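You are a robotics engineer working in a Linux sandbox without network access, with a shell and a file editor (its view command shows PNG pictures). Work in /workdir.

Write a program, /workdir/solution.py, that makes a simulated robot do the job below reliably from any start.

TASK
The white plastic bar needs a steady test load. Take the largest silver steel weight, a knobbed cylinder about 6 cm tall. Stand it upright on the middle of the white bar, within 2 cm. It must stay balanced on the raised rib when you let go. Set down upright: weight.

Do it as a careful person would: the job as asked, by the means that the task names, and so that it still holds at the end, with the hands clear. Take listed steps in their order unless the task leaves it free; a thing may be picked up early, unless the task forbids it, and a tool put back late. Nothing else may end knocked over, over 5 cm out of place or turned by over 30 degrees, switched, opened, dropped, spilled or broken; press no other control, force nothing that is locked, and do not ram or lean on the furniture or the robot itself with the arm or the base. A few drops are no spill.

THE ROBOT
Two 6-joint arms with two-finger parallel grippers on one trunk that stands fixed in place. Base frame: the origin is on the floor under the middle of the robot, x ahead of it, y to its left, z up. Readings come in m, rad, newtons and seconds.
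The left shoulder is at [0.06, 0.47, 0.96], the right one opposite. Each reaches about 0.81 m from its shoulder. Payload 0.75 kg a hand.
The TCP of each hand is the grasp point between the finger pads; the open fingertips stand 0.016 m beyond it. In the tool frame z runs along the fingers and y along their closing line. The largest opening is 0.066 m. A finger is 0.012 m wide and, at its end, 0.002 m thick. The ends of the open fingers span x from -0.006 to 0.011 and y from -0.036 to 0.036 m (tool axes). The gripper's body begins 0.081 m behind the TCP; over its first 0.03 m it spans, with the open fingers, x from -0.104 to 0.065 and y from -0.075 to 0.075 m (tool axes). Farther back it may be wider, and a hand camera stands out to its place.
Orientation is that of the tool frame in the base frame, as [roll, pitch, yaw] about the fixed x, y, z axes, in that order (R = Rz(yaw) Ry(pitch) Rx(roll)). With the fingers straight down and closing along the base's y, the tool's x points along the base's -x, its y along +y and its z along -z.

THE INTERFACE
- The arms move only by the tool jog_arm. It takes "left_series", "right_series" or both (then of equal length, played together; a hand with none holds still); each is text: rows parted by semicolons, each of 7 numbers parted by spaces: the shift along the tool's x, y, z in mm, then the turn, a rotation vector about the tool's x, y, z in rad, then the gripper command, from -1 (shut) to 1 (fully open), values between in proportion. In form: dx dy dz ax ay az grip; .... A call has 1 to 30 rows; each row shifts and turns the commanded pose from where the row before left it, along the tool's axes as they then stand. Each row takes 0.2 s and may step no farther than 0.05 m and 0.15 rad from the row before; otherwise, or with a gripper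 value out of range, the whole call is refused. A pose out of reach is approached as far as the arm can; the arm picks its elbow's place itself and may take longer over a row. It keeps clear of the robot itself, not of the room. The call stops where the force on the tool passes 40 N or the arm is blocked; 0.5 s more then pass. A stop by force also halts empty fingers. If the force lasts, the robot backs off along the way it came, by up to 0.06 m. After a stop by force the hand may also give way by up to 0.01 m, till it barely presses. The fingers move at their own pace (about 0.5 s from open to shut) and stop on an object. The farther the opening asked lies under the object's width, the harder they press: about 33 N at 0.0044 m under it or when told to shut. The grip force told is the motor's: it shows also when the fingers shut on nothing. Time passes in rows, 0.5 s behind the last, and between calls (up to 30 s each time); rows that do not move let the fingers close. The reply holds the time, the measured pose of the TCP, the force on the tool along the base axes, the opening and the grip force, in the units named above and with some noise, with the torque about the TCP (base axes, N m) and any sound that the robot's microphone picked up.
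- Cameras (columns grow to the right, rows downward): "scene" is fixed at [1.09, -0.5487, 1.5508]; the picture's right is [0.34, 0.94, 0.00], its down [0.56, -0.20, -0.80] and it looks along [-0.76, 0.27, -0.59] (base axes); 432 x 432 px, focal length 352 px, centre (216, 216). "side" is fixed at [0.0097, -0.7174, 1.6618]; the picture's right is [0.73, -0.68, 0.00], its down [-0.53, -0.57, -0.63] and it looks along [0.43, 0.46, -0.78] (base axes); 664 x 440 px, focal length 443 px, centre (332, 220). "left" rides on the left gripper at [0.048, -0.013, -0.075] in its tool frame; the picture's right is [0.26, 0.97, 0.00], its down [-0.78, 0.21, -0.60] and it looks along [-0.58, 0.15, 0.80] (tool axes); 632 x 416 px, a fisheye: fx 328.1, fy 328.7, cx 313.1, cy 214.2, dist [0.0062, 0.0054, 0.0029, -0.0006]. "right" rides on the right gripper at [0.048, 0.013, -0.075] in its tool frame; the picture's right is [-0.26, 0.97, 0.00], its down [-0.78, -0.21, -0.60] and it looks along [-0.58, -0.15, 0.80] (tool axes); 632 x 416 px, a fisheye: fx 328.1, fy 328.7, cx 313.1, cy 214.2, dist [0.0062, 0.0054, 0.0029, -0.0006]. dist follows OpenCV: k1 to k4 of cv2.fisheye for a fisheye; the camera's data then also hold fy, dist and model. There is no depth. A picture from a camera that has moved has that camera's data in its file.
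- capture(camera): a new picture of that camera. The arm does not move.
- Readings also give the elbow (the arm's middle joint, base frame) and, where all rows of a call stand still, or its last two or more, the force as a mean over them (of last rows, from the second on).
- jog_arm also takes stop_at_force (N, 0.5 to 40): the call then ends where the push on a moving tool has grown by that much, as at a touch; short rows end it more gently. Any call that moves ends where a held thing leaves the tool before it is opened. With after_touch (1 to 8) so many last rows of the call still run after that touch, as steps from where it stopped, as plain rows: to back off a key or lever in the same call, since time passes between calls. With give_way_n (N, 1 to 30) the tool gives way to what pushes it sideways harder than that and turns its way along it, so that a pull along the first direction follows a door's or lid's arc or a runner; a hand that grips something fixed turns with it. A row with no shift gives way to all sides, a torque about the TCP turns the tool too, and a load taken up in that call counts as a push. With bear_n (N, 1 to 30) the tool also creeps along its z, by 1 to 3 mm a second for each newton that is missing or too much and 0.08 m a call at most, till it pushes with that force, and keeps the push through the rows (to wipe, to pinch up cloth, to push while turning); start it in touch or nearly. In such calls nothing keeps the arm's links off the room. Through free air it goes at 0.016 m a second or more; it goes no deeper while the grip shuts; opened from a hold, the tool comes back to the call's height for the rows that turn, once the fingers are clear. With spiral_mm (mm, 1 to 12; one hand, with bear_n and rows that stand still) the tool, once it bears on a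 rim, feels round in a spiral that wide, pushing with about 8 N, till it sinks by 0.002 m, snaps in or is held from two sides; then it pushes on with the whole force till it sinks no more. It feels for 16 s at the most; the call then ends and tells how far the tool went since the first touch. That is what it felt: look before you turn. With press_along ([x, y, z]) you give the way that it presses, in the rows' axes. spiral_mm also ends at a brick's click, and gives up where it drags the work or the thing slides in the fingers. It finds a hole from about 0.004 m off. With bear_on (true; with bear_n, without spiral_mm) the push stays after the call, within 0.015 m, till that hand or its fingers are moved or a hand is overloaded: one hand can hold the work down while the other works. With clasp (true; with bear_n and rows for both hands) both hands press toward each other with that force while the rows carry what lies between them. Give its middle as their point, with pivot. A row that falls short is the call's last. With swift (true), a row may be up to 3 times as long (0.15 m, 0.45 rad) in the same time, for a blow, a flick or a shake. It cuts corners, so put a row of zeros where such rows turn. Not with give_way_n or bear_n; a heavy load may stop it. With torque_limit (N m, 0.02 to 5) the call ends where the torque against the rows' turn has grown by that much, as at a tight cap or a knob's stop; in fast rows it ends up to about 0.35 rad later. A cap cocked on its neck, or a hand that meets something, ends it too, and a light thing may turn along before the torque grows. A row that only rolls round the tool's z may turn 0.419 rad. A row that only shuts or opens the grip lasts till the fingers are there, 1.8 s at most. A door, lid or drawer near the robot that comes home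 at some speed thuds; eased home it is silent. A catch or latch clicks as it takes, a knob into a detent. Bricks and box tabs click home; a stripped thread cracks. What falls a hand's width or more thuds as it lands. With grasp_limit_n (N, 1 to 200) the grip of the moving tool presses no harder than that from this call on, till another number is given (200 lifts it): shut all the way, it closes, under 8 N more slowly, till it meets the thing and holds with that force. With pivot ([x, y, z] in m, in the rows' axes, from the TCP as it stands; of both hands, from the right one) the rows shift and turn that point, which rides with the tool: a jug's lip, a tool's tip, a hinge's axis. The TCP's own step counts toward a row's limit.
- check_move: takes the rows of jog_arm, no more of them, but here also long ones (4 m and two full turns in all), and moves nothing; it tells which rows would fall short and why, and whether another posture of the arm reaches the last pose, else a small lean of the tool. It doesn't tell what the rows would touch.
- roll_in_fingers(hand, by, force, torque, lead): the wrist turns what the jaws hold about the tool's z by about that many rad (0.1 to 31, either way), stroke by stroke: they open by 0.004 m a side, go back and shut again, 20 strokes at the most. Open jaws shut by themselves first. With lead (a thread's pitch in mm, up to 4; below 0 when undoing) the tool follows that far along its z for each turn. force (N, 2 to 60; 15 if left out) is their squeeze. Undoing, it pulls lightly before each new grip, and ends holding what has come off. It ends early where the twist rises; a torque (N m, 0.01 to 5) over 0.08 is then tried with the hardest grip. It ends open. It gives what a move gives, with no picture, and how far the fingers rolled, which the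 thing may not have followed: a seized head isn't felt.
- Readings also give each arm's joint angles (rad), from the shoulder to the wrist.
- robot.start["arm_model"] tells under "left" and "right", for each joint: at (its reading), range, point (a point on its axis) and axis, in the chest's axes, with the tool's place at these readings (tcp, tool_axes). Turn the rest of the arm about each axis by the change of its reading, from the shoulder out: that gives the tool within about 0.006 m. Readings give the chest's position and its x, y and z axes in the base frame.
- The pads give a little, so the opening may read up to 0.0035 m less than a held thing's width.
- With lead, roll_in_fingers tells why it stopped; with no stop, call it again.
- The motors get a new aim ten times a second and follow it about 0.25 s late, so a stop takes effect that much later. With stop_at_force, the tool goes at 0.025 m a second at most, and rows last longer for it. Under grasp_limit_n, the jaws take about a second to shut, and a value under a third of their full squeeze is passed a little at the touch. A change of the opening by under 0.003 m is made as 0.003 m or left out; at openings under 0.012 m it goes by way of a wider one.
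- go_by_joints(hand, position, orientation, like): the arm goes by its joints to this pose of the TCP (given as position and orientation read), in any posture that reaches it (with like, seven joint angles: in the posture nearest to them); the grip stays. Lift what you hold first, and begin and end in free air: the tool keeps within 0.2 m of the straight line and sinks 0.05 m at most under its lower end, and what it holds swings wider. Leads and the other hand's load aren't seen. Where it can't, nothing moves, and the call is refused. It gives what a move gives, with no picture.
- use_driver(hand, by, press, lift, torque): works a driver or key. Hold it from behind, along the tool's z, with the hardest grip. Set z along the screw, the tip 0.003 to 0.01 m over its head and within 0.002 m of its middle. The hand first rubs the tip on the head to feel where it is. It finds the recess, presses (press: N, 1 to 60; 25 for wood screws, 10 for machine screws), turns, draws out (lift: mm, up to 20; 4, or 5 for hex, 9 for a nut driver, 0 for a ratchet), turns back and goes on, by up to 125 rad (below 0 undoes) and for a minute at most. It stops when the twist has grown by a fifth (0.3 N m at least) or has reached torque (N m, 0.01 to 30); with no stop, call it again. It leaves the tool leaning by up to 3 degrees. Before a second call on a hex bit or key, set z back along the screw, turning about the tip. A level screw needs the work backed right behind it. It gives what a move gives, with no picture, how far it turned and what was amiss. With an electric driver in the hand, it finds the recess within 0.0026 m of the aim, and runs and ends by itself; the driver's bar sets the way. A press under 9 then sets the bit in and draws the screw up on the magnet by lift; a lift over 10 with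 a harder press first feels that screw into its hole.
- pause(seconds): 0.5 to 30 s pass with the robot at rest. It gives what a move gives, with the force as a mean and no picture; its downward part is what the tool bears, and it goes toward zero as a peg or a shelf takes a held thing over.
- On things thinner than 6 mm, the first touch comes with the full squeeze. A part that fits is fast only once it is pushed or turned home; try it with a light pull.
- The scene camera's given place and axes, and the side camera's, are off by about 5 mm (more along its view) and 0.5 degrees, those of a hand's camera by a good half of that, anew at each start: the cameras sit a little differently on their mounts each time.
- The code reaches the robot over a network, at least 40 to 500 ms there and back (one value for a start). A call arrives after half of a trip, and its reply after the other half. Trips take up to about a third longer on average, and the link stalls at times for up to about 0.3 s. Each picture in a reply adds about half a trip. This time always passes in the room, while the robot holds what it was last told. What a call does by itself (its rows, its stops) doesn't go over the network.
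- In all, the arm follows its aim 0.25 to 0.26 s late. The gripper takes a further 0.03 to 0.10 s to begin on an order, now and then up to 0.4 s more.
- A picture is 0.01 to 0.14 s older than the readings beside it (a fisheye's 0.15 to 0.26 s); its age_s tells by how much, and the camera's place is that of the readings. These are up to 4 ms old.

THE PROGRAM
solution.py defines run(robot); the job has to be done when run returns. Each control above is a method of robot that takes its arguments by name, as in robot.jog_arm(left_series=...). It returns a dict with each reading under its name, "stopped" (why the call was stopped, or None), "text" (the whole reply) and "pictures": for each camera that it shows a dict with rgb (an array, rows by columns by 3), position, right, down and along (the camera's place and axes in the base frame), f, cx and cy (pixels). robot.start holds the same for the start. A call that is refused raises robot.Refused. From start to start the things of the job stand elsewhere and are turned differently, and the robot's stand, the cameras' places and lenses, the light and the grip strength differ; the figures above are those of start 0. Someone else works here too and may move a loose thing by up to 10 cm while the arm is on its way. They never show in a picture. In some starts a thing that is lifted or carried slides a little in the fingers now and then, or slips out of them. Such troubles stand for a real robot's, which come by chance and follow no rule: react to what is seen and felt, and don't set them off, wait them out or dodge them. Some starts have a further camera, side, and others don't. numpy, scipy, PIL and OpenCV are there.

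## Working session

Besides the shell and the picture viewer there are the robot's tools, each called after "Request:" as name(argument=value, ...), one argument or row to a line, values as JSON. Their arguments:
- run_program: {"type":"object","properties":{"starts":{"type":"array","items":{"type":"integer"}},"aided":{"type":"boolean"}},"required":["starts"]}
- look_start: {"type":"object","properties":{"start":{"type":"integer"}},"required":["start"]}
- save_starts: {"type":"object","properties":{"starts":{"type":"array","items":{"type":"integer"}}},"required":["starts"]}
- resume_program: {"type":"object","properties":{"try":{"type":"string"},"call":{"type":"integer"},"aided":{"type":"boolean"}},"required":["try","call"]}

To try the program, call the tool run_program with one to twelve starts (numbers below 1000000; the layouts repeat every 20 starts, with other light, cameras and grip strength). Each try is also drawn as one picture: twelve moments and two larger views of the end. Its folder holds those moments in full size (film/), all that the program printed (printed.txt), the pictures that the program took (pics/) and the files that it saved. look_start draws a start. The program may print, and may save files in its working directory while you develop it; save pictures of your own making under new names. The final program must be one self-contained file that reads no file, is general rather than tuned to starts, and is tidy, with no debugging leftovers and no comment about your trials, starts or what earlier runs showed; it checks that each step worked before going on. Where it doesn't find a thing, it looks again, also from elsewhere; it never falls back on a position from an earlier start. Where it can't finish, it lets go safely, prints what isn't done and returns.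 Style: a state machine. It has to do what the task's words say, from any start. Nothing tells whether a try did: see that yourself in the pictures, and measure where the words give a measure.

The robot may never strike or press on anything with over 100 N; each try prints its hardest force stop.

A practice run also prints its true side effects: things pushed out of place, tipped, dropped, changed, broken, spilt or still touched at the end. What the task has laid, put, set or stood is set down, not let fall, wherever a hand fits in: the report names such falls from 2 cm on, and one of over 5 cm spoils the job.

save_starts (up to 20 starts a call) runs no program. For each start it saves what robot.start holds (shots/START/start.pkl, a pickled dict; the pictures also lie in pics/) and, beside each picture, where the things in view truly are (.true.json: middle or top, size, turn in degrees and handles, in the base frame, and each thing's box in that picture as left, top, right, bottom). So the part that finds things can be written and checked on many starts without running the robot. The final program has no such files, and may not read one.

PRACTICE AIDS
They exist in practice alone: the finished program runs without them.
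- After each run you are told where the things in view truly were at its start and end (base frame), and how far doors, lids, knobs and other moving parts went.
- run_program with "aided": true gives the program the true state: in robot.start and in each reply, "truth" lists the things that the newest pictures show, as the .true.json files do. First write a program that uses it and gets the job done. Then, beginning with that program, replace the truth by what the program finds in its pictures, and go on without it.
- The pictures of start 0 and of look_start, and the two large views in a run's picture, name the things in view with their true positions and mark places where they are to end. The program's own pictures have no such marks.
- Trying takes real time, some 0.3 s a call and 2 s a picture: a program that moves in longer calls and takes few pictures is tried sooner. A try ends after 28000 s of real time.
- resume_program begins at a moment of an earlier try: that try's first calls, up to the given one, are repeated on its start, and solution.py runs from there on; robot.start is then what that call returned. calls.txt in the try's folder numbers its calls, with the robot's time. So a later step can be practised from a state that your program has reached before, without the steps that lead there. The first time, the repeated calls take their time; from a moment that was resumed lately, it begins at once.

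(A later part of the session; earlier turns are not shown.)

View /workdir/check_616_619.png

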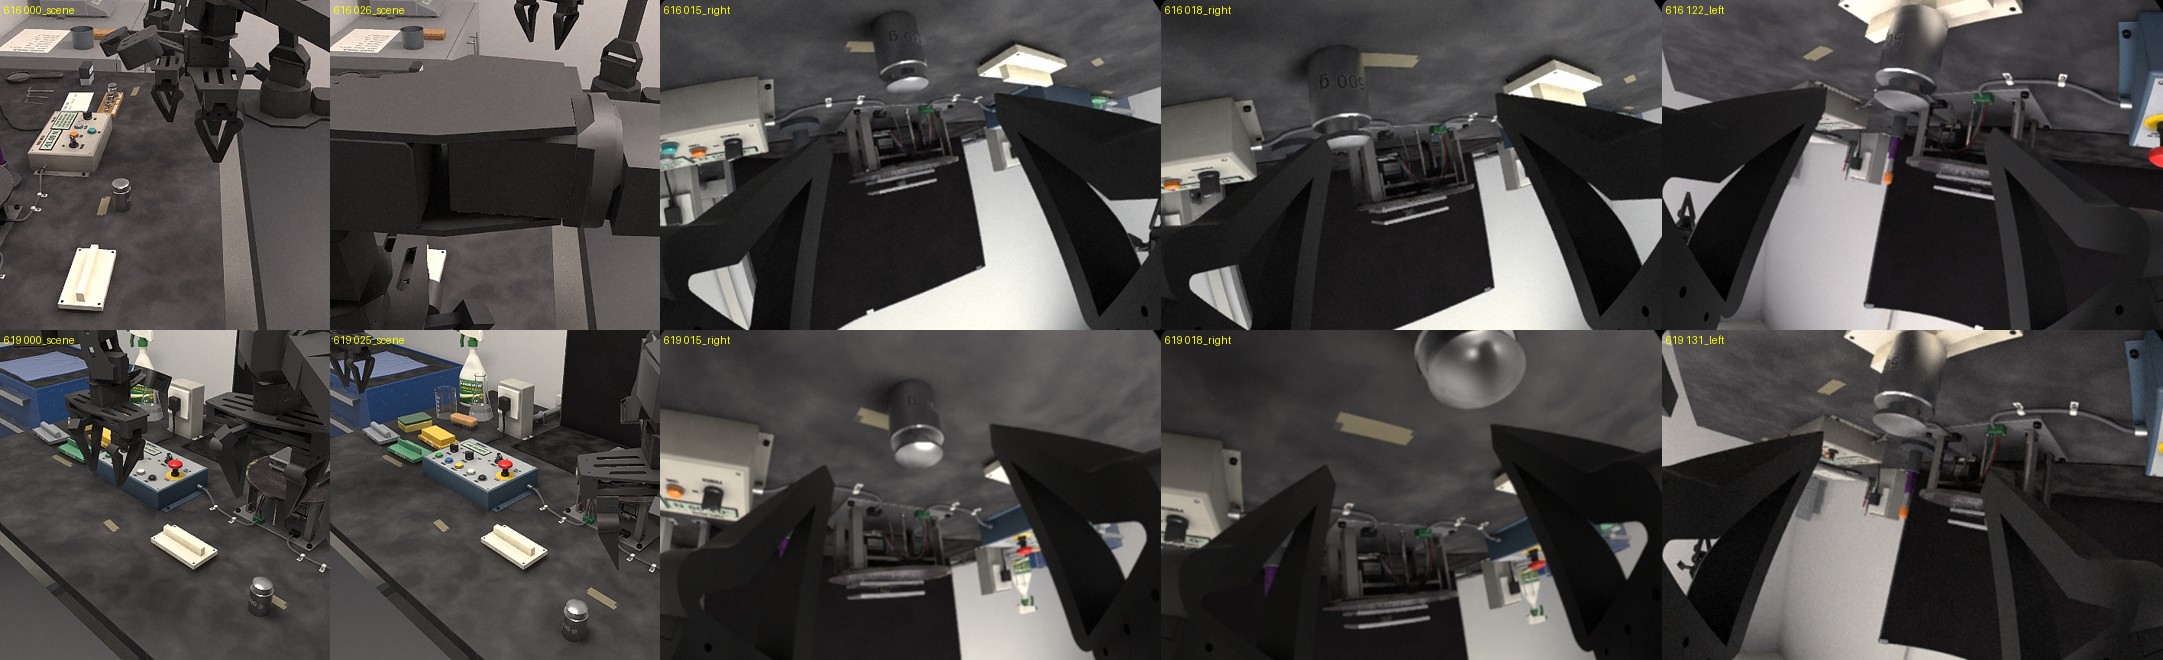

